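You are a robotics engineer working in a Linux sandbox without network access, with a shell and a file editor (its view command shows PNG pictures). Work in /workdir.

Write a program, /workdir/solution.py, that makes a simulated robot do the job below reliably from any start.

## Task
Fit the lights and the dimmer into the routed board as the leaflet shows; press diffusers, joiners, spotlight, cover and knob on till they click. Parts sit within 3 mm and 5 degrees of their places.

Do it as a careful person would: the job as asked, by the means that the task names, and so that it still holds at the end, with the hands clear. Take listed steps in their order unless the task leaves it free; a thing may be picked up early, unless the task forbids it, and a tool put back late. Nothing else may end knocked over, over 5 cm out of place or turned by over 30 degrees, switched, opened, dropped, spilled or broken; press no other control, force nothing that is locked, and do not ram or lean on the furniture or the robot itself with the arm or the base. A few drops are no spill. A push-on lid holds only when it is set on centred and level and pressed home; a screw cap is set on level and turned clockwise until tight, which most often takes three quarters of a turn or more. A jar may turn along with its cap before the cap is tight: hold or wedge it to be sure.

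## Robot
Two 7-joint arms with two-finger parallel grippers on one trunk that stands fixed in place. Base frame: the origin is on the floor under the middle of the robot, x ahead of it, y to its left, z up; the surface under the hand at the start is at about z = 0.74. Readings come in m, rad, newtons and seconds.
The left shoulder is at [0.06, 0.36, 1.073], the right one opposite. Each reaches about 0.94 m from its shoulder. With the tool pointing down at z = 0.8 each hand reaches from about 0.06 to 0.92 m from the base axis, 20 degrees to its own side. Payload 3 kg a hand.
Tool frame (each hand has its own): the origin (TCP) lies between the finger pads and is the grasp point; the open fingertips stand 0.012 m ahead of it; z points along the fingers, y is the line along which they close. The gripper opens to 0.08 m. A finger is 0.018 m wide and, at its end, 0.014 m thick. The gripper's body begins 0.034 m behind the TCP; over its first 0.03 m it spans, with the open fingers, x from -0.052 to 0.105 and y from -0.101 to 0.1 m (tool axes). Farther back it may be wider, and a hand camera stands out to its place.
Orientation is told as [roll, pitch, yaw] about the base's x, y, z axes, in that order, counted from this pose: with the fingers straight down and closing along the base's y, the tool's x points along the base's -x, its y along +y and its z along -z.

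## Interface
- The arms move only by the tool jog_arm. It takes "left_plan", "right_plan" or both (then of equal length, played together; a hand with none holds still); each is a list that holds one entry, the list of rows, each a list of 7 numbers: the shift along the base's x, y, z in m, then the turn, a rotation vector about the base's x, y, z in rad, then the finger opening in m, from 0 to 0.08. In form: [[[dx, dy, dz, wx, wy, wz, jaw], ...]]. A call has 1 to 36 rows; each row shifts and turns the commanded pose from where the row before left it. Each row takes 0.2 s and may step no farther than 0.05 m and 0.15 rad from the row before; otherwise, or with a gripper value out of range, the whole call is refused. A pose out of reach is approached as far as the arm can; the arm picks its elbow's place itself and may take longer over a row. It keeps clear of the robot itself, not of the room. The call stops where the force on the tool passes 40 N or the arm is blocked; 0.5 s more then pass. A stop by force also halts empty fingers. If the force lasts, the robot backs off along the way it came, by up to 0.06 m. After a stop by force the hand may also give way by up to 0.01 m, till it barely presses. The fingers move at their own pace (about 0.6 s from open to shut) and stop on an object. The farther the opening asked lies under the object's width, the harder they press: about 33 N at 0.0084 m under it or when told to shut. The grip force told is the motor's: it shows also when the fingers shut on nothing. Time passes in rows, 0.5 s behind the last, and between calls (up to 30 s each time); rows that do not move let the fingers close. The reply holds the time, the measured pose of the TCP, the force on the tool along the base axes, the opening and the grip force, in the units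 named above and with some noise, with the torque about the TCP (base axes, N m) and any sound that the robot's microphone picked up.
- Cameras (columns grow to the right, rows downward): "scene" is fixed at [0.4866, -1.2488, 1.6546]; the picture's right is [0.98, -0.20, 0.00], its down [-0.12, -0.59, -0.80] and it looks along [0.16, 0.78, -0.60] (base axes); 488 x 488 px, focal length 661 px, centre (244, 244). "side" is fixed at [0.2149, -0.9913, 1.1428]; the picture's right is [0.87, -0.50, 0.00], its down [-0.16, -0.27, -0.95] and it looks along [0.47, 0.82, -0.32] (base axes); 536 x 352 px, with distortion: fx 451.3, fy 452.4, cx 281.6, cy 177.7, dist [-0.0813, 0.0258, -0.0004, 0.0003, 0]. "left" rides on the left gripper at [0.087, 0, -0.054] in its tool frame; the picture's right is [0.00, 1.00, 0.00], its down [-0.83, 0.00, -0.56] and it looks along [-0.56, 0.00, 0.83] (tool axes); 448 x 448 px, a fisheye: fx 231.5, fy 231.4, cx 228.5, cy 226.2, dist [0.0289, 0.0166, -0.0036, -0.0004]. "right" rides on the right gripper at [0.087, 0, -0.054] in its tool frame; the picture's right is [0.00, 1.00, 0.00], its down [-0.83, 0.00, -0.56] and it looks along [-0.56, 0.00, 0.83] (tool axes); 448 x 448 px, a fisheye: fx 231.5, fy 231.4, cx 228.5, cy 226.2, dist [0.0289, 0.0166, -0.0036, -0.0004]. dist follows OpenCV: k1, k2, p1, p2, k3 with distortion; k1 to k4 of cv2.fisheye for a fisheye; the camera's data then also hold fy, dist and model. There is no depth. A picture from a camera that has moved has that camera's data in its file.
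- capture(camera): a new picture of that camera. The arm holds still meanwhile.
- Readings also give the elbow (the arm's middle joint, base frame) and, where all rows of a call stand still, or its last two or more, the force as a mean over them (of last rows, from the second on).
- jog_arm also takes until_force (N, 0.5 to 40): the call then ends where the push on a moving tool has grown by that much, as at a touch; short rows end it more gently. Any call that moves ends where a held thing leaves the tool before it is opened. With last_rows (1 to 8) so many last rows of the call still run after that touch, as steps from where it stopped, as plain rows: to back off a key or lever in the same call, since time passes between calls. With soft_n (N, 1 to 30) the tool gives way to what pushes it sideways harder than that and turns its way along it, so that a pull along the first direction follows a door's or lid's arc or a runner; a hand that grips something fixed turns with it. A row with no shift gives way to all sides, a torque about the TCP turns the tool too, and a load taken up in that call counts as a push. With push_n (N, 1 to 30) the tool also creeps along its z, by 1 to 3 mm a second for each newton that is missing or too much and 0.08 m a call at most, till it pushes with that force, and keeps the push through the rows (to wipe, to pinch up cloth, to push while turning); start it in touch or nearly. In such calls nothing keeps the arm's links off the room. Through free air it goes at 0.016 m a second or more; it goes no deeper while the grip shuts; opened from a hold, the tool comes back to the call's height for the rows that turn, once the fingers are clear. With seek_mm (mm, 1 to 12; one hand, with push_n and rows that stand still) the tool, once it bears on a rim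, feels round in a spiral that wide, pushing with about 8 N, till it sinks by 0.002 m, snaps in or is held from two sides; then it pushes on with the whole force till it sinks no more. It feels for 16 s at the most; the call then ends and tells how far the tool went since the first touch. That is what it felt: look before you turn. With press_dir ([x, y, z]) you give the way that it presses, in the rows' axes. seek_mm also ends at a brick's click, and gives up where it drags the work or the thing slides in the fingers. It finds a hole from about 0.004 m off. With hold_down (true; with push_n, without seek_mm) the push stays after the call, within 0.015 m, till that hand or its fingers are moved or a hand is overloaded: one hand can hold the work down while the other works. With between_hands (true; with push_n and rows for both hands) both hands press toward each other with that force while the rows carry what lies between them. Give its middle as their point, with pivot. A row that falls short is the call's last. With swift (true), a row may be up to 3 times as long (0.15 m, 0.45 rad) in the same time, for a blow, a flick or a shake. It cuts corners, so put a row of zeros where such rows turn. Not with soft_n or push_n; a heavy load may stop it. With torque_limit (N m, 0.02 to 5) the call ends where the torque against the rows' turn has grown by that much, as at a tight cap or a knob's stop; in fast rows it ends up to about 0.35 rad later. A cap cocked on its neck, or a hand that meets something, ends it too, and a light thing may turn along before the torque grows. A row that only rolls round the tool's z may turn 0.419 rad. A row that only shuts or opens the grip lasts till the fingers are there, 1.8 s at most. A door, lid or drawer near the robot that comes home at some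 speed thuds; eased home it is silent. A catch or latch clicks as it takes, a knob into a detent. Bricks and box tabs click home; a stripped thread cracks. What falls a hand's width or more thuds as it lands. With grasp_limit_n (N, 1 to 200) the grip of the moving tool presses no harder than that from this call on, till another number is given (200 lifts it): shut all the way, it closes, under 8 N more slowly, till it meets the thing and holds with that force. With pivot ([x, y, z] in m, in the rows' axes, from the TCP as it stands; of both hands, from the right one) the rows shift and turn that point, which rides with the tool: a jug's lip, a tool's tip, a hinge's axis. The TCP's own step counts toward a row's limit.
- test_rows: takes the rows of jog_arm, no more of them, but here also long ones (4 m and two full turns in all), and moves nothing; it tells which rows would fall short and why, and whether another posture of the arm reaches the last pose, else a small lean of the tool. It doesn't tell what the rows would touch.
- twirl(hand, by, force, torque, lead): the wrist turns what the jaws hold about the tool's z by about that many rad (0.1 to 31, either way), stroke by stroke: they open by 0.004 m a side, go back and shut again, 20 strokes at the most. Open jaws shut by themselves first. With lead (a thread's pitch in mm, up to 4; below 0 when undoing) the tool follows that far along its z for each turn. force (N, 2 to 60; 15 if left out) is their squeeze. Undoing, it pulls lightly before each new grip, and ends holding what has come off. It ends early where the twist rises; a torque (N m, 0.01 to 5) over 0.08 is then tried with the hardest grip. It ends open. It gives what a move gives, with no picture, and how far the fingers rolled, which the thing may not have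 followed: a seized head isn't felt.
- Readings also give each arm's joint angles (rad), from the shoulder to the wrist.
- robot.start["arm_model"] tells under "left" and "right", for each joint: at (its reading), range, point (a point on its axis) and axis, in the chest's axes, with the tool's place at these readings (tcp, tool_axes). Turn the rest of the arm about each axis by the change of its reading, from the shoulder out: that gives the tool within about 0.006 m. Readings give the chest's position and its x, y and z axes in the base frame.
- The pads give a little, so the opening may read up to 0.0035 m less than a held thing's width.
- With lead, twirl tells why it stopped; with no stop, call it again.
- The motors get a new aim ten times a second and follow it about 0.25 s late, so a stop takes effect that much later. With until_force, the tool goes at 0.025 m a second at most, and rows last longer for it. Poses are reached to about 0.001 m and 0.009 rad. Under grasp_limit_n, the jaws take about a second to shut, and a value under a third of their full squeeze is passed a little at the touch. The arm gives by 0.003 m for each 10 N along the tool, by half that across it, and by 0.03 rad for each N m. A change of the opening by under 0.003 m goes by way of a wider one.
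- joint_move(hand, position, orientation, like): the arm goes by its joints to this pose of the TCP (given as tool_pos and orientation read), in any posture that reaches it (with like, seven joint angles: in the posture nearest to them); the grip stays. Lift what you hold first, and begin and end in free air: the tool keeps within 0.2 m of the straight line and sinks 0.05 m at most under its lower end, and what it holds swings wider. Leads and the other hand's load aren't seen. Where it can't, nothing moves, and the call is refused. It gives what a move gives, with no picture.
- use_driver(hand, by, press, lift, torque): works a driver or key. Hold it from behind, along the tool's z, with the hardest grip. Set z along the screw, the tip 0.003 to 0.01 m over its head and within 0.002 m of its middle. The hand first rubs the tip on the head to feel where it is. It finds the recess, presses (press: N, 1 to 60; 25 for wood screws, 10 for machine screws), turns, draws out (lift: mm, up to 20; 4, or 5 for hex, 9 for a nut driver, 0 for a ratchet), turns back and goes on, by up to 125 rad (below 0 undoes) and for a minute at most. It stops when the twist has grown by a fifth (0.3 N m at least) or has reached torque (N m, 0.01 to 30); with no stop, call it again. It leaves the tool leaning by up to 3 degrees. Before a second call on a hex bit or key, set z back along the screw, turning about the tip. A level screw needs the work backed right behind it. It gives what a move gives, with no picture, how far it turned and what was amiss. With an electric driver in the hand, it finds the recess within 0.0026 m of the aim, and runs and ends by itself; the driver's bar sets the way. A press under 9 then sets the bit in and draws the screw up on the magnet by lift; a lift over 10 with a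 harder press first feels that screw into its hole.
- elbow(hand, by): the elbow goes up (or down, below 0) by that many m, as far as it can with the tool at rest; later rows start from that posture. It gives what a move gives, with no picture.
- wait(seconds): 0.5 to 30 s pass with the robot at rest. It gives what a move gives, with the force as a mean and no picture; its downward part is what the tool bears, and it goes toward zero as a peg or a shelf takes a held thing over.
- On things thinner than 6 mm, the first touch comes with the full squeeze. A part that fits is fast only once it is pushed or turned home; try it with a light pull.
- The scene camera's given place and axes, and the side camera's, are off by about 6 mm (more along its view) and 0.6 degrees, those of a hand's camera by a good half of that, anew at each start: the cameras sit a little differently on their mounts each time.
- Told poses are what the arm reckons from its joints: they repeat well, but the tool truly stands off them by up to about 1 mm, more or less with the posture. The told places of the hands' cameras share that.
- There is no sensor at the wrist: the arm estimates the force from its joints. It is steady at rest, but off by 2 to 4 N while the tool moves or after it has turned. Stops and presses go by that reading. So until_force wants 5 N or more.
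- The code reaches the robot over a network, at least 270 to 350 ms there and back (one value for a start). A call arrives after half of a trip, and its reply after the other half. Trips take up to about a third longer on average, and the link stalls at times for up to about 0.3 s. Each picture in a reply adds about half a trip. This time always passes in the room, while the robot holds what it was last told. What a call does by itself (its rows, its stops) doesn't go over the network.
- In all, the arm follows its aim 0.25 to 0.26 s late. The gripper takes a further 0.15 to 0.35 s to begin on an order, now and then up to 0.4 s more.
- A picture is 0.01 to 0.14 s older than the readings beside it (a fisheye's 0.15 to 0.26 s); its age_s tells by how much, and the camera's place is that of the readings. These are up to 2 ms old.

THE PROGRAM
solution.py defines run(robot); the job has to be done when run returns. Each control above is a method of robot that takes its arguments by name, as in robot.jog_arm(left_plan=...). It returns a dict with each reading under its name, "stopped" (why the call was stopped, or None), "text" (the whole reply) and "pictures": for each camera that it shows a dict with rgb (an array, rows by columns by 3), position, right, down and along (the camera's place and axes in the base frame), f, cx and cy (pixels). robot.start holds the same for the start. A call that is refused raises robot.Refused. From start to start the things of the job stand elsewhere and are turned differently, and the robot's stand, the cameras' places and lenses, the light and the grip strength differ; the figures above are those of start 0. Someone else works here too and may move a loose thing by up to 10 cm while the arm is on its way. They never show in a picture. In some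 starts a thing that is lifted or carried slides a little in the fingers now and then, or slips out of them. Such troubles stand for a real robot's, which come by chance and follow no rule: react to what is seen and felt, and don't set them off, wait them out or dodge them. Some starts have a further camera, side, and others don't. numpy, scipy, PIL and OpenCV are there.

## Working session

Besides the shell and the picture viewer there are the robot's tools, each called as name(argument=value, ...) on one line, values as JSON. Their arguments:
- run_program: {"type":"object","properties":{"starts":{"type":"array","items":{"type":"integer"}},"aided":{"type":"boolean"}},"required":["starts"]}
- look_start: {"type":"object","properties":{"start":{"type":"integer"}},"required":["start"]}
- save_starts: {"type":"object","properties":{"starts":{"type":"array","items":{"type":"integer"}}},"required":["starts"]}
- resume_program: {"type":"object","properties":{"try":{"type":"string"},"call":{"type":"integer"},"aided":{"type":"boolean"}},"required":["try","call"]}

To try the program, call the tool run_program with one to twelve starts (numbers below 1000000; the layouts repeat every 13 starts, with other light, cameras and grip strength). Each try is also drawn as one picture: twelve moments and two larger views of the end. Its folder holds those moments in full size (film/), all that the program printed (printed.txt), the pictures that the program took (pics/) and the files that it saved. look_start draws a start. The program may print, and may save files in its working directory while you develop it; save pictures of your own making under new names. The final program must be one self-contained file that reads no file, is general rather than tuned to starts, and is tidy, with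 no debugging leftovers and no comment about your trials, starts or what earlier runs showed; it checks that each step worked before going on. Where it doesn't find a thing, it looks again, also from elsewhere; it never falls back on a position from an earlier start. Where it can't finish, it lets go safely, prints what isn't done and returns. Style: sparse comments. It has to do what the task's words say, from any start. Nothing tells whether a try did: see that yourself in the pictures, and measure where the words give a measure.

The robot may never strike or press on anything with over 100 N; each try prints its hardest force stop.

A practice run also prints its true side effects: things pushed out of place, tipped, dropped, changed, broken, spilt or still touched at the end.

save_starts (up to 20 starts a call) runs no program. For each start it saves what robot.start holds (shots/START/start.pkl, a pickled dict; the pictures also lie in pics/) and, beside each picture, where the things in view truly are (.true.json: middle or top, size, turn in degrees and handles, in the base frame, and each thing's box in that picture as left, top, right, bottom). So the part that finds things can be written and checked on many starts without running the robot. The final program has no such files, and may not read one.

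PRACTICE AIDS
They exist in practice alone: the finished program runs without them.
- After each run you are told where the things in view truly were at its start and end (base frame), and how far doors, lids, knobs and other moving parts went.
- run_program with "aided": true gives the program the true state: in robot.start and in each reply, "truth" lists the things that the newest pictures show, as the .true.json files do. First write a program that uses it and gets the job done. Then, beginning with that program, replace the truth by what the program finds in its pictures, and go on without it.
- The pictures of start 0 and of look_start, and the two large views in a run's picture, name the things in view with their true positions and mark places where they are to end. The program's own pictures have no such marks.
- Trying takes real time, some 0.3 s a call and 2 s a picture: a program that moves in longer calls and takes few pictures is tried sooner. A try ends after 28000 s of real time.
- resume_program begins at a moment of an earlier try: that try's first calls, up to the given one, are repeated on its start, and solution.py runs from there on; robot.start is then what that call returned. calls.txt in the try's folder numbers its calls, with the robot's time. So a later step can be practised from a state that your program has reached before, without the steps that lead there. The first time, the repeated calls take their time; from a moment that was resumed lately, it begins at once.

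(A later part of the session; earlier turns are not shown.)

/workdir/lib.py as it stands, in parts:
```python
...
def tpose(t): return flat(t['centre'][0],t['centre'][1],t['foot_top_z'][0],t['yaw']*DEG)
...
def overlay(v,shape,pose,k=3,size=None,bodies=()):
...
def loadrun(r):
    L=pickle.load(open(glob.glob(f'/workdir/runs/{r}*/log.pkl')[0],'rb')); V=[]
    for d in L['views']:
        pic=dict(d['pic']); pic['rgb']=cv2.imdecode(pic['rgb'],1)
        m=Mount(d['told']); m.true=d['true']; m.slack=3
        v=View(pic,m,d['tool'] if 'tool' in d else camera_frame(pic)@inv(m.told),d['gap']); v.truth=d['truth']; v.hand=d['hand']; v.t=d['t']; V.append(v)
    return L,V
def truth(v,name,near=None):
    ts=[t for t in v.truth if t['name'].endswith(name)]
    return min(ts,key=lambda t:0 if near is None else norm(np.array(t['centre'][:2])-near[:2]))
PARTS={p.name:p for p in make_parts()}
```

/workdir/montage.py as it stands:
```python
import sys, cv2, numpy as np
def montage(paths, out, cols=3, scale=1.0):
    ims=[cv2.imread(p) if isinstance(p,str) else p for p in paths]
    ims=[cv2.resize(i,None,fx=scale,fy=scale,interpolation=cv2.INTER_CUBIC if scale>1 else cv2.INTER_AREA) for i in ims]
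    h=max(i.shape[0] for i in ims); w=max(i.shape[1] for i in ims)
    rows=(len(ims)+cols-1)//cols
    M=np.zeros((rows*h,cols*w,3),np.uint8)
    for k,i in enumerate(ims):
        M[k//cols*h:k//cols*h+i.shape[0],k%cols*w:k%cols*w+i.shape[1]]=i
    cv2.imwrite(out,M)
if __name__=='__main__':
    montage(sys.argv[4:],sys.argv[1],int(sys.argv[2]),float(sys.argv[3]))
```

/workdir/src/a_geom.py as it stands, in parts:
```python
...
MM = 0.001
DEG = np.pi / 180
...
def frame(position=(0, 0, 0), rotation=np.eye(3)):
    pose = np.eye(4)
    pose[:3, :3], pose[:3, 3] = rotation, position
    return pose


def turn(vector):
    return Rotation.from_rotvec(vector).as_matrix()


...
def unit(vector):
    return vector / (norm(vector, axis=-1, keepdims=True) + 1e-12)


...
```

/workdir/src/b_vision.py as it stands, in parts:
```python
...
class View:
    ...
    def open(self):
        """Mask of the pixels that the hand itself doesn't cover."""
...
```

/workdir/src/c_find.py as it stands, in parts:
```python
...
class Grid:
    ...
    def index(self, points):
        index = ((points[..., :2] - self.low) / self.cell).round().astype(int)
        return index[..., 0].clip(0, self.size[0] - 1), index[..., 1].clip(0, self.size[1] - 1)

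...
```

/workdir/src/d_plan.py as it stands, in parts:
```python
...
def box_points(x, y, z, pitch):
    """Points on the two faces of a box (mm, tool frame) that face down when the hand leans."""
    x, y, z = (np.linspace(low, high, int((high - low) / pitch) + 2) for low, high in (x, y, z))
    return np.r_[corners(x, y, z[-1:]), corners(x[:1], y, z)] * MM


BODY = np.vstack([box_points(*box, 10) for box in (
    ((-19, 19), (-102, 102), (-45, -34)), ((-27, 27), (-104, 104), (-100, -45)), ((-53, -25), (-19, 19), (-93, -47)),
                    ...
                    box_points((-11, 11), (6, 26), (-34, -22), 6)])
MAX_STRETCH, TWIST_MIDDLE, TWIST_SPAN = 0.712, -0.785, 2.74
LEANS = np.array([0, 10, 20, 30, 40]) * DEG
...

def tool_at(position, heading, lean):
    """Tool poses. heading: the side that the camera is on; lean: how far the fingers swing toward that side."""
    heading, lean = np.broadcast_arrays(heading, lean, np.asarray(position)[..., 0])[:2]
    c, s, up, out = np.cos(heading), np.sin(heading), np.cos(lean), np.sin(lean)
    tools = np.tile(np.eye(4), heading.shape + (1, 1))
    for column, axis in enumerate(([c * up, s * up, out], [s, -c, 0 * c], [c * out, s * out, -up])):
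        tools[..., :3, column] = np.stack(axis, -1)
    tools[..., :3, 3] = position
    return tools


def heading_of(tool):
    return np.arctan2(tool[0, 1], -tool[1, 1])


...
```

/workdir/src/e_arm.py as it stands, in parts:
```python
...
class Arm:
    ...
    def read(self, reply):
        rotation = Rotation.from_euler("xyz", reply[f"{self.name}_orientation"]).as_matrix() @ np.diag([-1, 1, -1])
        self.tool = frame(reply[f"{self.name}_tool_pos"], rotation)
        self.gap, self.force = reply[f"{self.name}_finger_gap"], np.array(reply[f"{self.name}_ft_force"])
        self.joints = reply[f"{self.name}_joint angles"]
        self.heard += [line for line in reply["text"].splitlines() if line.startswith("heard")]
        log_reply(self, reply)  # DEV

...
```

View /workdir/runs/014_start30/film.png

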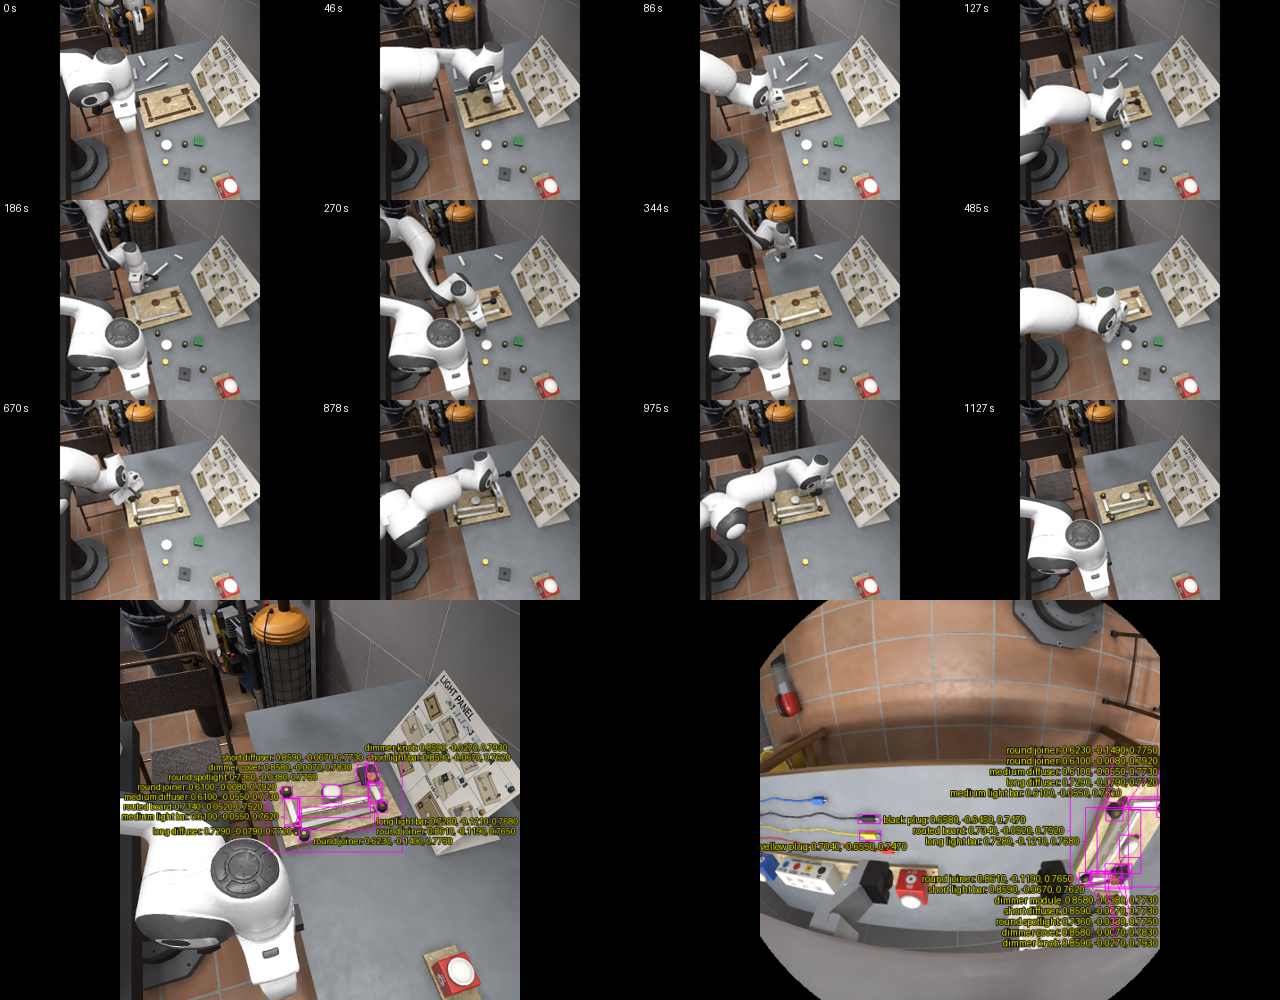

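```bash
cd /workdir && cat lib.py && grep -v "over off" runs/014_start30/printed.txt | cut -c1-180 | sed -n 121,200p
```

```text
import glob,pickle,time
exec(''.join(open(f).read() for f in sorted(glob.glob('/workdir/src/*.py'))))
np.set_printoptions(suppress=True,precision=2,linewidth=200)
from montage import montage
NOM=frame([0.087,0,-0.054],np.array([[0,1,0],[-0.8267,0,-0.5627],[-0.5627,0,0.8267]]).T); NOM[:3,:3]=turn(rotvec(NOM[:3,:3]))
def tpose(t): return flat(t['centre'][0],t['centre'][1],t['foot_top_z'][0],t['yaw']*DEG)
def alltruth(S):
    T={}
    for c in S:
        for t in c['truth'] or []: T.setdefault((t['name'],round(t['centre'][0],2),round(t['centre'][1],2)) if 'joiner' in t['name'] else t['name'],t)
    return list(T.values())
def shape_of(n):
    for k,l in LENGTHS.items():
        if n==k+' light bar': return light_bar(l)
        if n==k+' diffuser': return diffuser(l)
    return {'round joiner':JOINER,'round spotlight':SPOTLIGHT,'dimmer module':MODULE,'dimmer cover':COVER,'dimmer knob':KNOB,'routed board':BOARD}.get(n)
def overlay(v,shape,pose,k=3,size=None,bodies=()):
    rows=shape.edges(apply(inv(pose),v.camera[:3,3])); p=v.project(apply(pose,rows[:,:3])); m=v.clear(bodies)
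    im=v.rgb[:,:,::-1].copy(); im[m==0]*=0.8
    im=cv2.resize(im.astype(np.uint8),None,fx=k,fy=k,interpolation=cv2.INTER_CUBIC)
    for q in p: cv2.circle(im,tuple(((q+.5)*k-.5).round().astype(int).tolist()),1,(0,0,255),-1)
    if size:
        c=((v.project(apply(pose,shape.middle))+.5)*k).clip(0,448*k)
        im=cv2.getRectSubPix(im,(size,size),(float(c[0]),float(c[1])))
    return im
def survey(s):
    S=pickle.load(open(glob.glob(f'/workdir/runs/00[89]_start{s}/shots.pkl')[0],'rb'))
    M={h:Mount(NOM) for h in('left','right')}
    V={h:[View(c,M[h],frame(c['tool'],c['R']),c['gap']) for c in S if c['hand']==h] for h in M}
    return S,M,V,alltruth(S)
def loadrun(r):
    L=pickle.load(open(glob.glob(f'/workdir/runs/{r}*/log.pkl')[0],'rb')); V=[]
    for d in L['views']:
        pic=dict(d['pic']); pic['rgb']=cv2.imdecode(pic['rgb'],1)
        m=Mount(d['told']); m.true=d['true']; m.slack=3
        v=View(pic,m,d['tool'] if 'tool' in d else camera_frame(pic)@inv(m.told),d['gap']); v.truth=d['truth']; v.hand=d['hand']; v.t=d['t']; V.append(v)
    return L,V
def truth(v,name,near=None):
    ts=[t for t in v.truth if t['name'].endswith(name)]
    return min(ts,key=lambda t:0 if near is None else norm(np.array(t['centre'][:2])-near[:2]))
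PARTS={p.name:p for p in make_parts()}
 501.3     sink 0.0012 off [-0.3 -0.6 -0.5 -0.1 -0.2  0.3] Fz -0.1 [ 0.7 -0.5 -0.6] gap 0.0284
 503.1    [right]  ['heard: snap'] [0.8, -0.152, 0.779] F [-1.8 -2.2  4.4]
 503.1     press off [-0.3 -0.2  1.1  0.  -0.2  0.4] Fz 4.9 [-1.8 -2.2  4.4] gap 0.0284
 506.1   v57 board board q 0.90 seen 0.22 at [0.6707, -0.0826, 0.74] yaw -178.7 truth d [-0.3  0.4] z 0.740 tilt 0
 506.1   seat joiner q 0.41 [ 0.1 -0.6  0.   0.   0.   0. ] truth d [0.1 0.9] z 0.754 tilt 0
 506.1 == fit joiner R c2.4 lean 10 (0.743 -0.333 h-150)>(0.545 -0.158 h-134) strain 0.00 0.00
 511.6   v58 confirm joiner q 0.81 seen 1.00 at [0.7461, -0.3315, 0.74] yaw 0.0 truth d [1.1 0.5] z 0.740 tilt 0
 511.6   v58 confirm dimmer module q 0.70 seen 0.51 at [0.8183, -0.3369, 0.7403] yaw 62.6 truth d [0.3 1.1] z 0.740 tilt 0
 516.9   v59 gripped joiner q 0.81 seen 0.66 at [0.7464, -0.3321, 0.7401] yaw -0.0 truth d [0.4 0.9] z 0.740 tilt 0
 521.9   v60 hand same 0.39 [ 0.5  0.  -0.1 -0.   0.1 -0. ] slid 0.64 [-3.   0.   0.6 -0.   8.8 -0. ] truth d [-0.2  0.7] z 0.774 tilt 12
 521.9   v60 board board q 0.22 seen 0.18 at [0.6721, -0.0811, 0.7402] yaw -178.2 truth d [  6.1 -10.1] z 0.740 tilt 0
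 523.8   v61 hand same 0.65 [ 0.  -0.   0.  -0.   0.1  0. ] slid 0.73 [ 0.1 -0.   0.9 -0.   2.9  0. ] truth d [1.3 1.3] z 0.776 tilt 4
 523.8   v61 board board q 0.21 seen 0.15 at [0.6698, -0.0817, 0.7399] yaw -178.5 truth d [  3.8 -10.7] z 0.740 tilt 0
 525.6   v62 hand same 0.75 [ 0.  -0.   0.  -0.   0.1 -0. ] slid 0.76 [ 0.1 -0.   0.3 -0.   0.7 -0. ] truth d [1.3 1.1] z 0.776 tilt 1
 525.6   v62 board board q 0.17 seen 0.13 at [0.6716, -0.0808, 0.7402] yaw -178.1 truth d [ 5.6 -9.8] z 0.740 tilt 0
 531.5     sink 0.0012 off [-0.9  0.3  3.6 -0.   0.1 -0. ] Fz 9.9 [-2.9 -1.8  9.6] gap 0.0288
 536.2     sink 0.0022 off [-1.3  0.6  3.6 -0.   0.2 -0. ] Fz 10.1 [-1.4 -2.   9.8] gap 0.0288
 540.8     sink None off [-1.9  1.2  3.7  0.1  0.3  0. ] Fz 9.2 [ 0.1 -2.   8.9] gap 0.0288
 542.0   v63 hand same 0.77 [ 0.  -0.   0.1 -0.   0.1 -0. ] slid 0.77 [ 0.1 -0.   0.4 -0.   0.5  0. ] truth d [0.6 1.6] z 0.775 tilt 1
 542.0   v63 board board q 0.16 seen 0.13 at [0.6718, -0.0815, 0.74] yaw -178.7 truth d [  4.8 -13.5] z 0.740 tilt 0
 548.1     sink 0.0012 off [-0.1  0.2  3.7  0.3 -0.2 -0. ] Fz 7.3 [-0.1 -2.   6.5] gap 0.0288
 552.8     sink 0.0022 off [-1.1 -0.2  3.6  0.2 -0.1  0.1] Fz 6.6 [ 0.5 -0.7  5.8] gap 0.0284
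 557.4     sink None off [-1.2 -0.4  3.6  0.1  0.2  0. ] Fz 5.6 [ 0.8 -1.   4.8] gap 0.0284
 558.7   v64 hand same 0.78 [ 0.  -0.   0.1 -0.   0.1 -0. ] slid 0.78 [ 0.1 -0.   0.3 -0.   0.2  0. ] truth d [-0.1  0.7] z 0.776 tilt 1
 558.7   v64 board board q 0.17 seen 0.12 at [0.6718, -0.0808, 0.7401] yaw -178.7 truth d [  4.8 -12.8] z 0.740 tilt 0
 564.6     sink 0.0012 off [-0.6 -0.3  3.4  0.4  0.1  0. ] Fz 9.7 [-2.5 -2.6  9.9] gap 0.0284
 569.2     sink 0.0022 off [-1.4 -0.5  3.5  0.3  0.1  0.1] Fz 9.3 [-0.4 -1.4  9.5] gap 0.0284
 573.8     sink None off [-1.6 -0.1  3.5  0.3  0.1 -0. ] Fz 9.6 [ 1.1 -1.6  9.8] gap 0.0284
 577.5     press off [-1.1 -0.5  9.4  0.2  0.1  0.2] Fz 28.0 [-5.8 -4.  28.2] gap 0.0284
 584.8     sink 0.0012 off [-1.1 -0.  12.7 -0.   0.2  0.2] Fz 33.3 [-12.2  -4.5  33.4] gap 0.0000
 589.5     sink 0.0022 off [-2.2  0.8 12.8  0.1  0.3  0.2] Fz 31.6 [-8.5 -6.2 31.7] gap 0.0000
 594.2     sink None off [-2.4  1.9 12.5  0.2  0.4 -0. ] Fz 30.9 [-5.9 -6.5 31. ] gap 0.0000
 597.6   v65 board board q 0.37 seen 0.13 at [0.6667, -0.0833, 0.74] yaw -178.3 truth d [ -1.3 -16.3] z 0.740 tilt 0
 597.6   seat joiner q 0.34 [-0.   0.7 -0.1 -0.   0.  -0. ] truth d [-1.6 -1.1] z 0.764 tilt 0
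 597.6 == fit joiner R c2.0 lean 10 (0.784 -0.470 h-105)>(0.544 -0.015 h-59) strain 0.00 0.00
 603.9   v66 confirm joiner q 0.81 seen 1.00 at [0.7836, -0.4701, 0.7401] yaw 0.0 truth d [0.6 0.9] z 0.740 tilt 0
 609.3   v67 gripped joiner q 0.78 seen 0.69 at [0.784, -0.4697, 0.7402] yaw -0.0 truth d [0.  1.3] z 0.740 tilt 0
fell short right (np.float64(0.004011282133802609), np.float64(0.006241985097735764)) [0.176, 0.641, 0.476, 1.979, -0.723, 0.714, -0.958]
 618.3   v68 hand same 0.76 [-0.1 -0.   0.1  0.   0.1  0. ] slid 0.76 [-0.  -0.   0.1  0.   0.2  0. ] truth d [-0.7  0.9] z 0.780 tilt 1
 618.3   v68 board board q 0.16 seen 0.17 at [0.6697, -0.0821, 0.7406] yaw -179.0 truth d [  1.7 -15.1] z 0.740 tilt 0
 621.6    [right] stopped in row 3 (right hand): the force on the tool passed its limit at 46 N (the readings are from after the stop); the commanded pose is now the measured one [
 625.6     sink 0.0012 off [-0.6  1.8  7.9  0.6 -0.2 -0.2] Fz 14.7 [-1.3  0.  32.2] gap 0.0292
 630.3     sink 0.0022 off [-0.5  2.4  7.8  0.5 -0.2 -0.2] Fz 14.1 [-0.2  0.5 31.6] gap 0.0292
 634.9     sink None off [-0.6  2.4  7.6  0.5 -0.2 -0.2] Fz 14.1 [ 0.3  0.8 31.6] gap 0.0292
 636.3   v69 hand same 0.14 [ 0.3 -0.  -0.2 -0.  -0.  -0. ] slid 0.26 [-3.1 -0.  -4.2  0.  10.5 -0. ] truth d [-0.5  1. ] z 0.784 tilt 1
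 636.3   v69 board board q 0.19 seen 0.17 at [0.6705, -0.0823, 0.7404] yaw -178.9 truth d [  2.5 -15.3] z 0.740 tilt 0
 638.2   v70 hand same 0.26 [-0. -0.  0. -0. -0. -0.] slid 0.25 [-2.6  0.  -0.4  0.   4.4  0. ] truth d [ 0.9 -0.9] z 0.791 tilt 11
 638.2   v70 board board q 0.11 seen 0.20 at [0.6703, -0.0822, 0.7405] yaw -178.9 truth d [  2.3 -15.2] z 0.740 tilt 0
 644.4     sink 0.0012 off [-1.7  1.8  4.7  0.2 -0.1  0. ] Fz 9.9 [ 0.   1.5 11.5] gap 0.0292
 649.0     sink 0.0022 off [-1.4  2.1  4.6  0.2 -0.1  0. ] Fz 9.9 [ 0.5  2.7 11.5] gap 0.0292
 653.7     sink None off [-1.6  2.4  4.5  0.2 -0.1  0. ] Fz 7.4 [0.9 1.6 9. ] gap 0.0292
 655.1   v71 hand same 0.29 [-0.1 -0.   0.   0.   0.   0. ] slid 0.29 [-1.6  0.   0.1  0.   3.1  0. ] truth d [ 0.6 -1.4] z 0.791 tilt 11
 655.1   v71 board board q 0.11 seen 0.20 at [0.6703, -0.0822, 0.7403] yaw -179.0 truth d [  2.3 -15.2] z 0.740 tilt 0
 661.0     sink 0.0012 off [-1.4  1.5  4.6 -0.1  0.2 -0. ] Fz 8.8 [-1.7  1.1 10.3] gap 0.0292
 665.6     sink 0.0022 off [-1.3  1.3  4.5  0.2  0.2 -0. ] Fz 6.5 [-0.6  1.1  8. ] gap 0.0292
 670.2     sink None off [-1.5  1.5  4.4  0.2  0.2 -0. ] Fz 7.8 [0.5 0.7 9.3] gap 0.0292
 674.2     press off [-2.9  2.6  9.8  0.4  0.2  0. ] Fz 24.1 [-4.6 -1.  25.6] gap 0.0292
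 680.8    [right] stopped in row 3 (right hand): the force on the tool passed its limit at 45 N (the readings are from after the stop); the commanded pose is now the measured one [
 680.8     sink 0.0012 off [-1.   3.2 29.9 -0.1  0.6 -0.2] Fz -25.0 [0.5 2.7 6.4] gap 0.0130
 685.4     sink 0.0022 off [-1.3  3.3 29.8  0.2  0.5 -0.2] Fz -25.7 [2.2 2.4 5.7] gap 0.0004
 690.1     sink None off [-0.9  3.5 29.8  0.2  0.4 -0.2] Fz -26.2 [2.1 0.7 5.2] gap 0.0004
 692.2    [right] stopped in row 6 (right hand): the force on the tool passed its limit at 46 N (the readings are from after the stop); the commanded pose is now the measured one [
 692.2     press off [-0.7  4.8 27.2  0.3  0.2 -0.2] Fz -23.5 [ 0.4 -0.5  7.9] gap 0.0000
 694.1    [right] stopped in row 6 (right hand): the force on the tool passed its limit at 48 N (the readings are from after the stop); the commanded pose is now the measured one [
 694.1     press off [-1.2  5.  27.3  0.5  0.1 -0.2] Fz -23.1 [-0.2  0.3  8.3] gap 0.0000
 696.0    [right] stopped in row 6 (right hand): the force on the tool passed its limit at 44 N (the readings are from after the stop); the commanded pose is now the measured one [
 696.0     press off [-1.2  6.9 27.3  0.6  0.2 -0.2] Fz -22.1 [-0.5 -1.2  9.3] gap 0.0000
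 697.9    [right] stopped in row 6 (right hand): the force on the tool passed its limit at 44 N (the readings are from after the stop); the commanded pose is now the measured one [
 697.9     press off [-1.5  7.7 27.3  0.6  0.2 -0.2] Fz -20.6 [-0.1 -0.8 10.8] gap 0.0000
 699.8    [right] stopped in row 6 (right hand): the force on the tool passed its limit at 44 N (the readings are from after the stop); the commanded pose is now the measured one [
 699.8     press off [-1.4  9.5 27.2  0.6  0.2 -0.2] Fz -22.3 [0.4 0.6 9.1] gap 0.0000
 701.7    [right] stopped in row 6 (right hand): the force on the tool passed its limit at 43 N (the readings are from after the stop); the commanded pose is now the measured one [
 701.7     press off [-1.9 10.4 27.   0.9  0.2 -0.1] Fz -21.4 [-1.1  0.1 10. ] gap 0.0004
 703.6    [right] stopped in row 6 (right hand): the force on the tool passed its limit at 48 N (the readings are from after the stop); the commanded pose is now the measured one [
 703.6     press off [-2.7 10.9 27.3  0.8  0.4 -0.1] Fz -21.4 [-0.5  1.3 10. ] gap 0.0004
 707.2   v72 board board q 0.27 seen 0.39 at [0.6726, -0.0782, 0.7404] yaw -178.4 truth d [  4.6 -11.2] z 0.740 tilt 0
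 707.2   seat joiner q 0.13 [-0.3 -0.  -0.   0.  -0.   0. ] truth d [-3.6 -4.4] z 0.781 tilt 0
 707.2 == fit spotlight R c2.0 lean 20 (0.654 -0.311 h-90)>(0.670 -0.053 h-74) strain 0.00 0.00
 712.9   v73 confirm spotlight q 0.79 seen 1.00 at [0.6543, -0.3108, 0.7397] yaw 0.0 truth d [0.3 1.2] z 0.740 tilt 0
 718.2   v74 gripped spotlight q 0.82 seen 0.70 at [0.6546, -0.3106, 0.74] yaw 0.0 truth d [0.6 1.4] z 0.740 tilt 0
```

```bash
cd /workdir && sed -n 1,40p runs/014_start30/calls.txt | cut -c1-200 | tail -14; grep -h "gripped" runs/014_start2[689]/printed.txt | awk '{print $4,$5,$6,$7,$8,$9,$10,$11, $(NF-6),$(NF-5),$(NF-4)}' | head -50
```

```text
27 78.4 s jog_arm
28 78.7 s capture
29 81.7 s jog_arm
30 83.1 s jog_arm
31 85.6 s jog_arm
32 87.5 s jog_arm
33 87.8 s capture
34 92.3 s jog_arm
35 92.6 s capture
36 95.6 s jog_arm
37 97.1 s jog_arm
38 97.5 s capture
39 101.8 s jog_arm
40 102.1 s capture
short diffuser q 0.76 seen 0.66 at [0.606, d [1. 0.1]
long light bar q 0.77 seen 0.59 at d [0.2 0.1]
medium light bar q 0.75 seen 0.74 at d [0.3 0.1]
short light bar q 0.69 seen 0.72 at d [-0.4 -0.7]
long diffuser q 0.76 seen 0.53 at [0.7204, [0.4 0. ]
medium diffuser q 0.81 seen 0.56 at [0.9046, [-0.4 0. ]
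short diffuser q 0.70 seen 0.66 at [0.6257, [0.7 0. ]
joiner q 0.83 seen 0.66 at [0.6938, -0.5211, [ 0.8 -0.1]
joiner q 0.65 seen 0.69 at [0.8161, -0.4141, [ 0.1 -1.1]
joiner q 0.70 seen 0.69 at [0.8659, -0.3089, d [-1.1 -0.9]
spotlight q 0.75 seen 0.71 at [0.7278, -0.3507, [ 0.8 -0.7]
dimmer module q 0.56 seen 0.80 at [0.6359, [ 0.9 -0.3]
dimmer cover q 0.77 seen 0.78 at [0.8519, d [-0.1 -0.8]
dimmer knob q 0.76 seen 0.49 at [0.7225, d [-0.5 -0.1]
long light bar q 0.78 seen 0.70 at d [-0.4 -0.3]
medium light bar q 0.76 seen 0.84 at d [-1. -0.7]
short light bar q 0.78 seen 0.66 at d [-0.4 0.1]
long diffuser q 0.76 seen 0.57 at [0.7848, d [-1.2 -0.8]
medium diffuser q 0.78 seen 0.54 at [0.6598, d [0.8 0.7]
short diffuser q 0.70 seen 0.63 at [0.605, d [-0. -0.9]
joiner q 0.72 seen 0.63 at [0.6604, -0.2043, [ 1.4 -1.3]
joiner q 0.67 seen 0.67 at [0.8271, -0.4559, [ 0.1 -0.9]
joiner q 0.77 seen 0.66 at [0.6479, 0.1209, d [-0.1 -1.1]
joiner q 0.38 seen 0.81 at [0.9331, -0.3575, d [-1.9 -1.5]
spotlight q 0.76 seen 0.74 at [0.7371, -0.2109, [ 1.1 -1.9]
dimmer module q 0.68 seen 0.81 at [0.6654, [ 0.4 -0.4]
dimmer cover q 0.60 seen 0.80 at [0.8268, d [-0.2 -1.7]
dimmer knob q 0.59 seen 0.54 at [0.8954, d [-0.6 -0.2]
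joiner q 0.79 seen 0.70 at [0.5927, -0.1344, d [-0.3 -0.4]
long diffuser q 0.79 seen 0.58 at [0.6313, 0.3 -1. ]
long light bar q 0.74 seen 0.72 at d [0.4 0.4]
medium light bar q 0.77 seen 0.73 at [ 0.3 -0.1]
short light bar q 0.70 seen 0.74 at d [1.1 0.5]
long diffuser q 0.88 seen 0.63 at [0.6805, d [0.5 0.2]
medium diffuser q 0.73 seen 0.74 at [0.811, [ 1. -0.6]
short diffuser q 0.78 seen 0.69 at [0.6389, [0.9 0. ]
joiner q 0.78 seen 0.69 at [0.6013, -0.2575, d [-0.7 0.5]
joiner q 0.77 seen 0.67 at [0.5885, -0.2384, [ 0.5 -0.4]
joiner q 0.70 seen 0.70 at [0.6341, -0.3857, [ 0.1 -0.7]
spotlight q 0.82 seen 0.75 at [0.7754, -0.3291, [ 0.4 -0.1]
dimmer module q 0.69 seen 0.75 at [0.7637, [ 0.7 -0.1]
dimmer cover q 0.61 seen 0.80 at [0.8802, d [0.2 0.1]
dimmer knob q 0.72 seen 0.49 at [0.6607, d [-0.3 -0.2]
```

```bash
cd /workdir && grep -h -E "LOST|fell short|not fitted|pop|thud|stopped in" runs/014_start2[689]/printed.txt | cut -c1-220; for s in 26 28 29; do echo == $s; grep -E "^ *[0-9.]+ ==" runs/014_start$s/printed.txt | grep -v "== fit" | cut -c1-120; grep -E "confirm" runs/014_start$s/printed.txt | awk '{for(i=1;i<=NF;i++) if($i=="q" && $(i+1)<0.5) print}' | cut -c1-160; done
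cat > t10.py <<'E'
from lib import *
L,V=loadrun('014_start30')
for i in (14,15,16,17):
    v=V[i]; t=truth(v,'long light bar'); print(i,v.tool[:3,3].round(4),heading_of(v.tool)/DEG,t['centre'],t['yaw'],v.gap)
p=PARTS['long light bar']
ims=[overlay(V[i],p.shape,tpose(truth(V[i],'long light bar')),k=2) for i in (14,15,16)]
cv2.imwrite('v/a.png',np.hstack([im[100:800,200:700] for im in ims]))
E
python t10.py
```

```text
== 26
  64.9 == set down short diffuser R c4.5 lean 20 (0.606 0.046 h-173)>(0.626 -0.300 h175) strain 0.00 0.00
== 28
 324.5 == set down joiner R c5.8 lean 20 (0.828 -0.456 h-30)>(0.650 0.120 h17) strain 0.00 0.00
 291.4   v38 confirm spotlight q 0.47 seen 0.38 at [0.7358, -0.217, 0.74] yaw 0.0 truth d [-0.2 -7. ] z 0.740 tilt 0
 397.9   v50 confirm joiner q 0.46 seen 1.00 at [0.9327, -0.3573, 0.74] yaw -0.0 truth d [-2.3 -1.3] z 0.740 tilt 0
== 29
  66.4 == set down joiner R c4.3 lean 20 (0.593 -0.135 h-75)>(0.602 -0.257 h-87) strain 0.00 0.00
  94.6 == set down long diffuser L c5.1 lean 20 (0.632 0.091 h85)>(0.682 0.367 h153) strain 0.00 0.00
 499.8 == drag dimmer cover R c6.0 lean 30 (0.903 -0.336 h-14)>(0.816 -0.361 h-14) strain 0.36 0.35
 376.9   v50 confirm joiner q 0.05 seen 1.00 at [0.6593, -0.2265, 0.7398] yaw 0.0 truth d [70.3 11.5] z 0.740 tilt 0
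 519.1   v69 confirm dimmer cover q 0.36 seen 1.00 at [0.8288, -0.3603, 0.7402] yaw 17.5 truth d [-51.2 -13.3] z 0.740 tilt 0
14 [0.67 0.08 0.8 ] 2.6420244215246296 [0.673, 0.077, 0.748] 3.0 0.0385
15 [0.67 0.08 0.76] 2.6618632074646857 [0.672, 0.08, 0.748] 3.0 0.0176
16 [ 0.67 -0.15  0.79] 1.243738897528034 [0.671, -0.15, 0.783] 1.0 0.0176
17 [ 0.67 -0.15  0.81] 1.2294163616214984 [0.665, -0.151, 0.803] 1.0 0.0176
```

View /workdir/v/a.png

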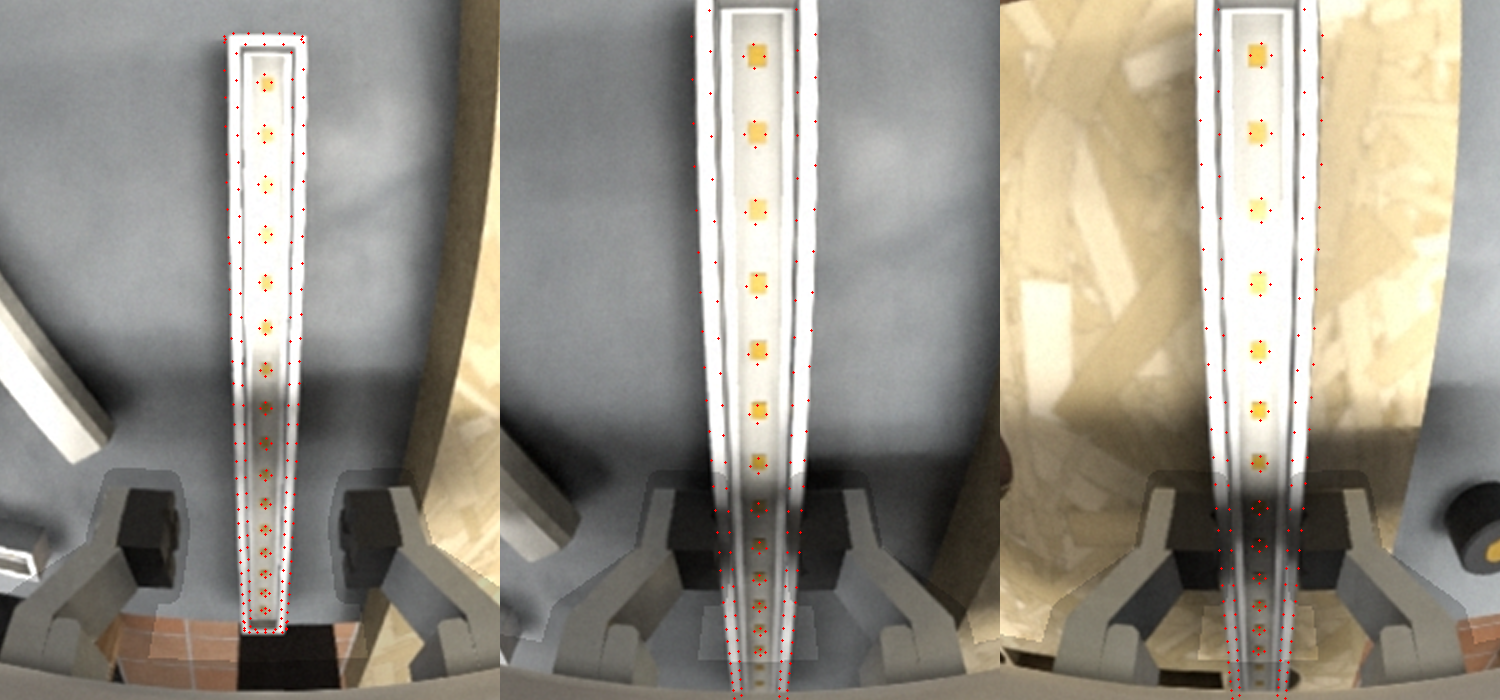

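```bash
cd /workdir && cat > t10.py <<'E'
from lib import *
np.set_printoptions(precision=4)
L,V=loadrun('014_start30')
for i in (12,13,14,15,16,17):
    v=V[i]; print(i,v.tool[:3,3],heading_of(v.tool)/DEG)
E
python t10.py; grep -A14 "drag dimmer cover" runs/014_start29/printed.txt | cut -c1-160; grep -h "pulled\|over off" runs/014_start30/printed.txt | head -8
```

```text
12 [ 0.5867 -0.0835  0.8083] -88.69772691671763
13 [ 0.5168 -0.0831  0.8083] -88.7574117225079
14 [0.6718 0.0789 0.7991] 2.6420244215246296
15 [0.6729 0.0801 0.7589] 2.6618632074646857
16 [ 0.6716 -0.1497  0.7942] 1.243738897528034
17 [ 0.6657 -0.151   0.8142] 1.2294163616214984
 499.8 == drag dimmer cover R c6.0 lean 30 (0.903 -0.336 h-14)>(0.816 -0.361 h-14) strain 0.36 0.35
 507.8   v68 confirm dimmer cover q 0.71 seen 1.00 at [0.9123, -0.339, 0.7401] yaw 18.1 truth d [-0.7 -1. ] z 0.740 tilt 0
 512.4     drag off [ 0.3 -0.2 -0.   0.1  0.  -0.2] Fz 4.3 [-5.4  6.3  0.3] gap 0.0000
 515.5     dragged off [-0.6  0.1 -1.4  0.1  0.  -0.2] Fz 0.3 [-3.7  7.6 -3.7] gap 0.0000
 519.1   v69 confirm dimmer cover q 0.36 seen 1.00 at [0.8288, -0.3603, 0.7402] yaw 17.5 truth d [-51.2 -13.3] z 0.740 tilt 0
dimmer cover 0.92;  523.1 == fit dimmer cover R c3.1 lean 20 (0.881 -0.347 h18)>(0.594 0.130 h3) strain 0.92 0.00
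 527.9   v71 confirm dimmer cover q 0.70 seen 1.00 at [0.8804, -0.3473, 0.7402] yaw 18.1 truth d [ 0.4 -0.3] z 0.740 tilt 0
 533.5   v72 gripped dimmer cover q 0.61 seen 0.80 at [0.8802, -0.3469, 0.7404] yaw 18.1 truth d [0.2 0.1] z 0.740 tilt 0
 541.1   v73 hand same 0.64 [-0.  -0.   0.1  0.  -0.3 -0. ] slid 0.64 [ 0.1  0.   0.2  0.  -0.5 -0. ] truth d [ 0.1 -0.2] z 0.785 tilt 0
 541.1   v73 board board q 0.95 seen 0.07 at [0.6563, 0.0087, 0.7402] yaw -86.7 truth d [-0.7 -0.3] z 0.740 tilt 0
 542.9     over off [-0.1 -0.3 18.6 -0.2 -0.3 -0.1] Fz 0.0 [-0.8  0.1  0.3] gap 0.0528
 544.3     over off [ 0.9  0.2 14.5 -0.1  0.2  0.3] Fz 0.0 [ 0.  -1.3  0.1] gap 0.0528
 545.6     over off [-0.7 -0.4 12.9  0.4  0.  -0.1] Fz 0.0 [ 0.  -1.4 -1.8] gap 0.0528
 547.5     sink 0.0012 off [ 0.   0.8 -0.3 -0.1  0.2 -0.1] Fz 2.2 [ 0.3 -0.6  0.4] gap 0.0528
 549.4    [right]  ['heard: snap'] [0.593, 0.131, 0.782] F [-0.3 -2.   4.9]
  85.6     pulled off [-2.   0.1 -1.7  0.3 -0.  -0. ] Fz 0.5 [ 1.1 -0.8  0.5] gap 0.0353
 105.9     over off [-0.4  0.3 18.3 -0.2 -0.2 -0.3] Fz 0.0 [ 0.5  0.1 -0.5] gap 0.0176
 107.2     over off [-0.4  0.4 15.  -0.   0.3  0.2] Fz 0.0 [0.5 0.6 0.3] gap 0.0176
 108.5     over off [ 0.4 -0.2 11.7 -0.3 -0.2  0.1] Fz 0.0 [0.5 0.8 0.5] gap 0.0176
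 154.4     over off [ 0.3 -0.4 17.5  0.3  0.2  0.3] Fz 0.0 [2.2 0.2 0.1] gap 0.0173
 155.6     over off [-0.3  0.3 14.7 -0.2 -0.2 -0.2] Fz 0.0 [ 1.4 -0.5  0. ] gap 0.0173
 156.8     over off [-0.4  0.3 12.  -0.2 -0.2 -0.2] Fz 0.0 [ 0.7 -0.4  0.8] gap 0.0173
 216.6     over off [ 0.3  0.1 17.8 -0.1  0.2  0.2] Fz 0.0 [-0.4 -0.6 -0.1] gap 0.0176
```

```bash
cd /workdir && cp -r src src_v1 && python - <<'E'
import re
p='src/d_plan.py'; s=open(p).read()
old=s[s.index('BODY = np.vstack'):s.index('MAX_STRETCH,')]
new='''BODY_BOXES = np.array([((-19, 19), (-102, 102), (-45, -34)), ((-27, 27), (-104, 104), (-100, -45)),
                       ((-53, -25), (-19, 19), (-93, -47)), ((25, 110), (-16, 16), (-90, -42)),
                       ((-48, 48), (-85, 85), (-130, -100))])
FINGER_BOXES = np.array([((-9, 9), (0, 13.5), (-7, 12)), ((-10, 10), (6, 19), (-22, -12)),
                         ((-11, 11), (6, 26), (-34, -22))])
BODY = np.vstack([box_points(*box, 10) for box in BODY_BOXES])
FINGER = np.vstack([box_points(*box, pitch) for box, pitch in zip(FINGER_BOXES, (4, 7, 7))])
'''
s=s.replace(old,new)
s=s.replace('''def tool_at(position''','''def hand_boxes(gap):
    fingers = FINGER_BOXES * MM + [[0], [gap / 2], [0]]
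    boxes = np.r_[BODY_BOXES * MM, fingers, fingers * [[1], [-1], [1]]]
    return boxes.mean(2), np.ptp(boxes, axis=2) / 2


def hands_apart(gap, others, other_gap):
    """Clearance between a hand and another one, at each of the given poses in its frame (by separating axes)."""
    (middles, halves), (other_middles, other_halves) = hand_boxes(gap), hand_boxes(other_gap)
    theirs = others[:, :3, :3].swapaxes(1, 2)
    own = np.broadcast_to(np.eye(3), theirs.shape)
    crossed = np.cross(own[:, :, None], theirs[:, None]).reshape(-1, 9, 3)
    axes = unit(np.concatenate([own, theirs, crossed], 1)).swapaxes(1, 2)
    placed = other_middles @ theirs + others[:, None, :3, 3]
    apart = abs((placed @ axes)[:, None] - (middles @ axes)[:, :, None])
    apart -= (halves @ abs(axes))[:, :, None] + (other_halves @ abs(theirs @ axes))[:, None]
    return apart.max(3).min((1, 2))


def tool_at(position''',1)
open(p,'w').write(s)
E
python - <<'E'
exec(open('/workdir/lib.py').read().replace("from montage import montage",""))
print(len(BODY),len(FINGER))
o=np.array([frame((0,0,d),turn([np.pi,0,0])@turn([0,0,np.pi/2])) for d in (0,0.01,-0.01)])
print(hands_apart(0.036,o,0.036)*1000)
E
cat t7.py
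```

```text
918 113
[9. 9. 9.]
from lib import *
import sys
REACH=[Reach((0.06,0.36,1.073),1),Reach((0.06,-0.36,1.073),-1)]
def mkscene(s):
    f=f'/tmp/sc{s}.pkl'
    try: B,lf,top,red,T=pickle.load(open(f,'rb'))
    except Exception:
        S,M,V,T=survey(s); b=tpose([t for t in T if 'board' in t['name']][0])
        for h in M: B=calibrate(M[h],V[h][1:],b)
        vs=V['left'][1:]+V['right'][1:]
        g=Grid((0.45,-0.75),(1.1,0.65),0.002); m=colour_maps(vs,g,B)
        lf=find_leaflet(m,g,B); top=table_top(m,g,B); idx=g.index(MAP.points())
        red=cv2.dilate(cv2.morphologyEx((m['red']>.5).astype(np.uint8),cv2.MORPH_OPEN,disc(0.012,g)),disc(0.015,g))[idx]>0
        top=top[idx]; pickle.dump((B,lf,top,red,T),open(f,'wb'))
    sc=Scene(REACH); sc.board=flat(*B[:2,3],TABLE,yaw_of(B)); sc.table=top; sc.add_leaflet(lf); sc.fixed[red]=TABLE+0.11
    T=list(T)
    for p in sc.parts:
        t=[t for t in T if t['name'].endswith(p.name)][0]; T.remove(t); p.pose=tpose(t)
    return sc
def desc(m):
    f=lambda t:'(%.2f %.2f h%4.0f)'%(t[0,3],t[1,3],heading_of(t)/DEG)
    return '%s %s %s c%.1f l%.0f %s>%s st %.2f %.2f'%(m.kind,m.part.name,'LR'[m.arm],m.cost,np.arccos(-m.start[2,2])/DEG,f(m.start),f(m.end),REACH[m.arm].strain(m.start),REACH[m.arm].strain(m.end))
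def do(sc,m):
    m.part.pose=m.end@inv(m.start)@m.part.pose
    if m.kind=='fit': m.part.seated=True; m.part.pose=sc.board@m.part.seat
if __name__=='__main__':
  for s in map(int,sys.argv[2:]):
    sc=mkscene(s); t0=time.time(); goal=sc.work_place(); v=int(sys.argv[1])
    print('== layout',s-13,'board',sc.board[:2,3],'%.0f'%(yaw_of(sc.board)/DEG),'pull %.3f'%(sc.board[0,3]-goal[0,3]),[p.name for p in sc.in_the_way(goal)],'%.1fs'%(time.time()-t0))
    for p in sc.in_the_way(goal):
        m=sc.out_of_the_way(p,[grown(sc.swept(goal),0.0)] if 0 else [apply(goal,BOARD.hull)],goal)
        if m.part is None: print('  FAIL clear',p.name); continue
        print('  ',desc(m)); do(sc,m)
    sc.move_board(goal)
    for p in sc.parts:
        for k in range(6):
            t0=time.time(); m=sc.next_move(p)
            if not np.isfinite(m.cost): print('  FAIL',p.name); p.seated=True; p.pose=sc.board@p.seat; break
            if v or m.kind!='fit' or m.cost>4.5: print('  ',desc(m),'%.1fs'%(time.time()-t0))
            do(sc,m)
            if p.seated: break
```

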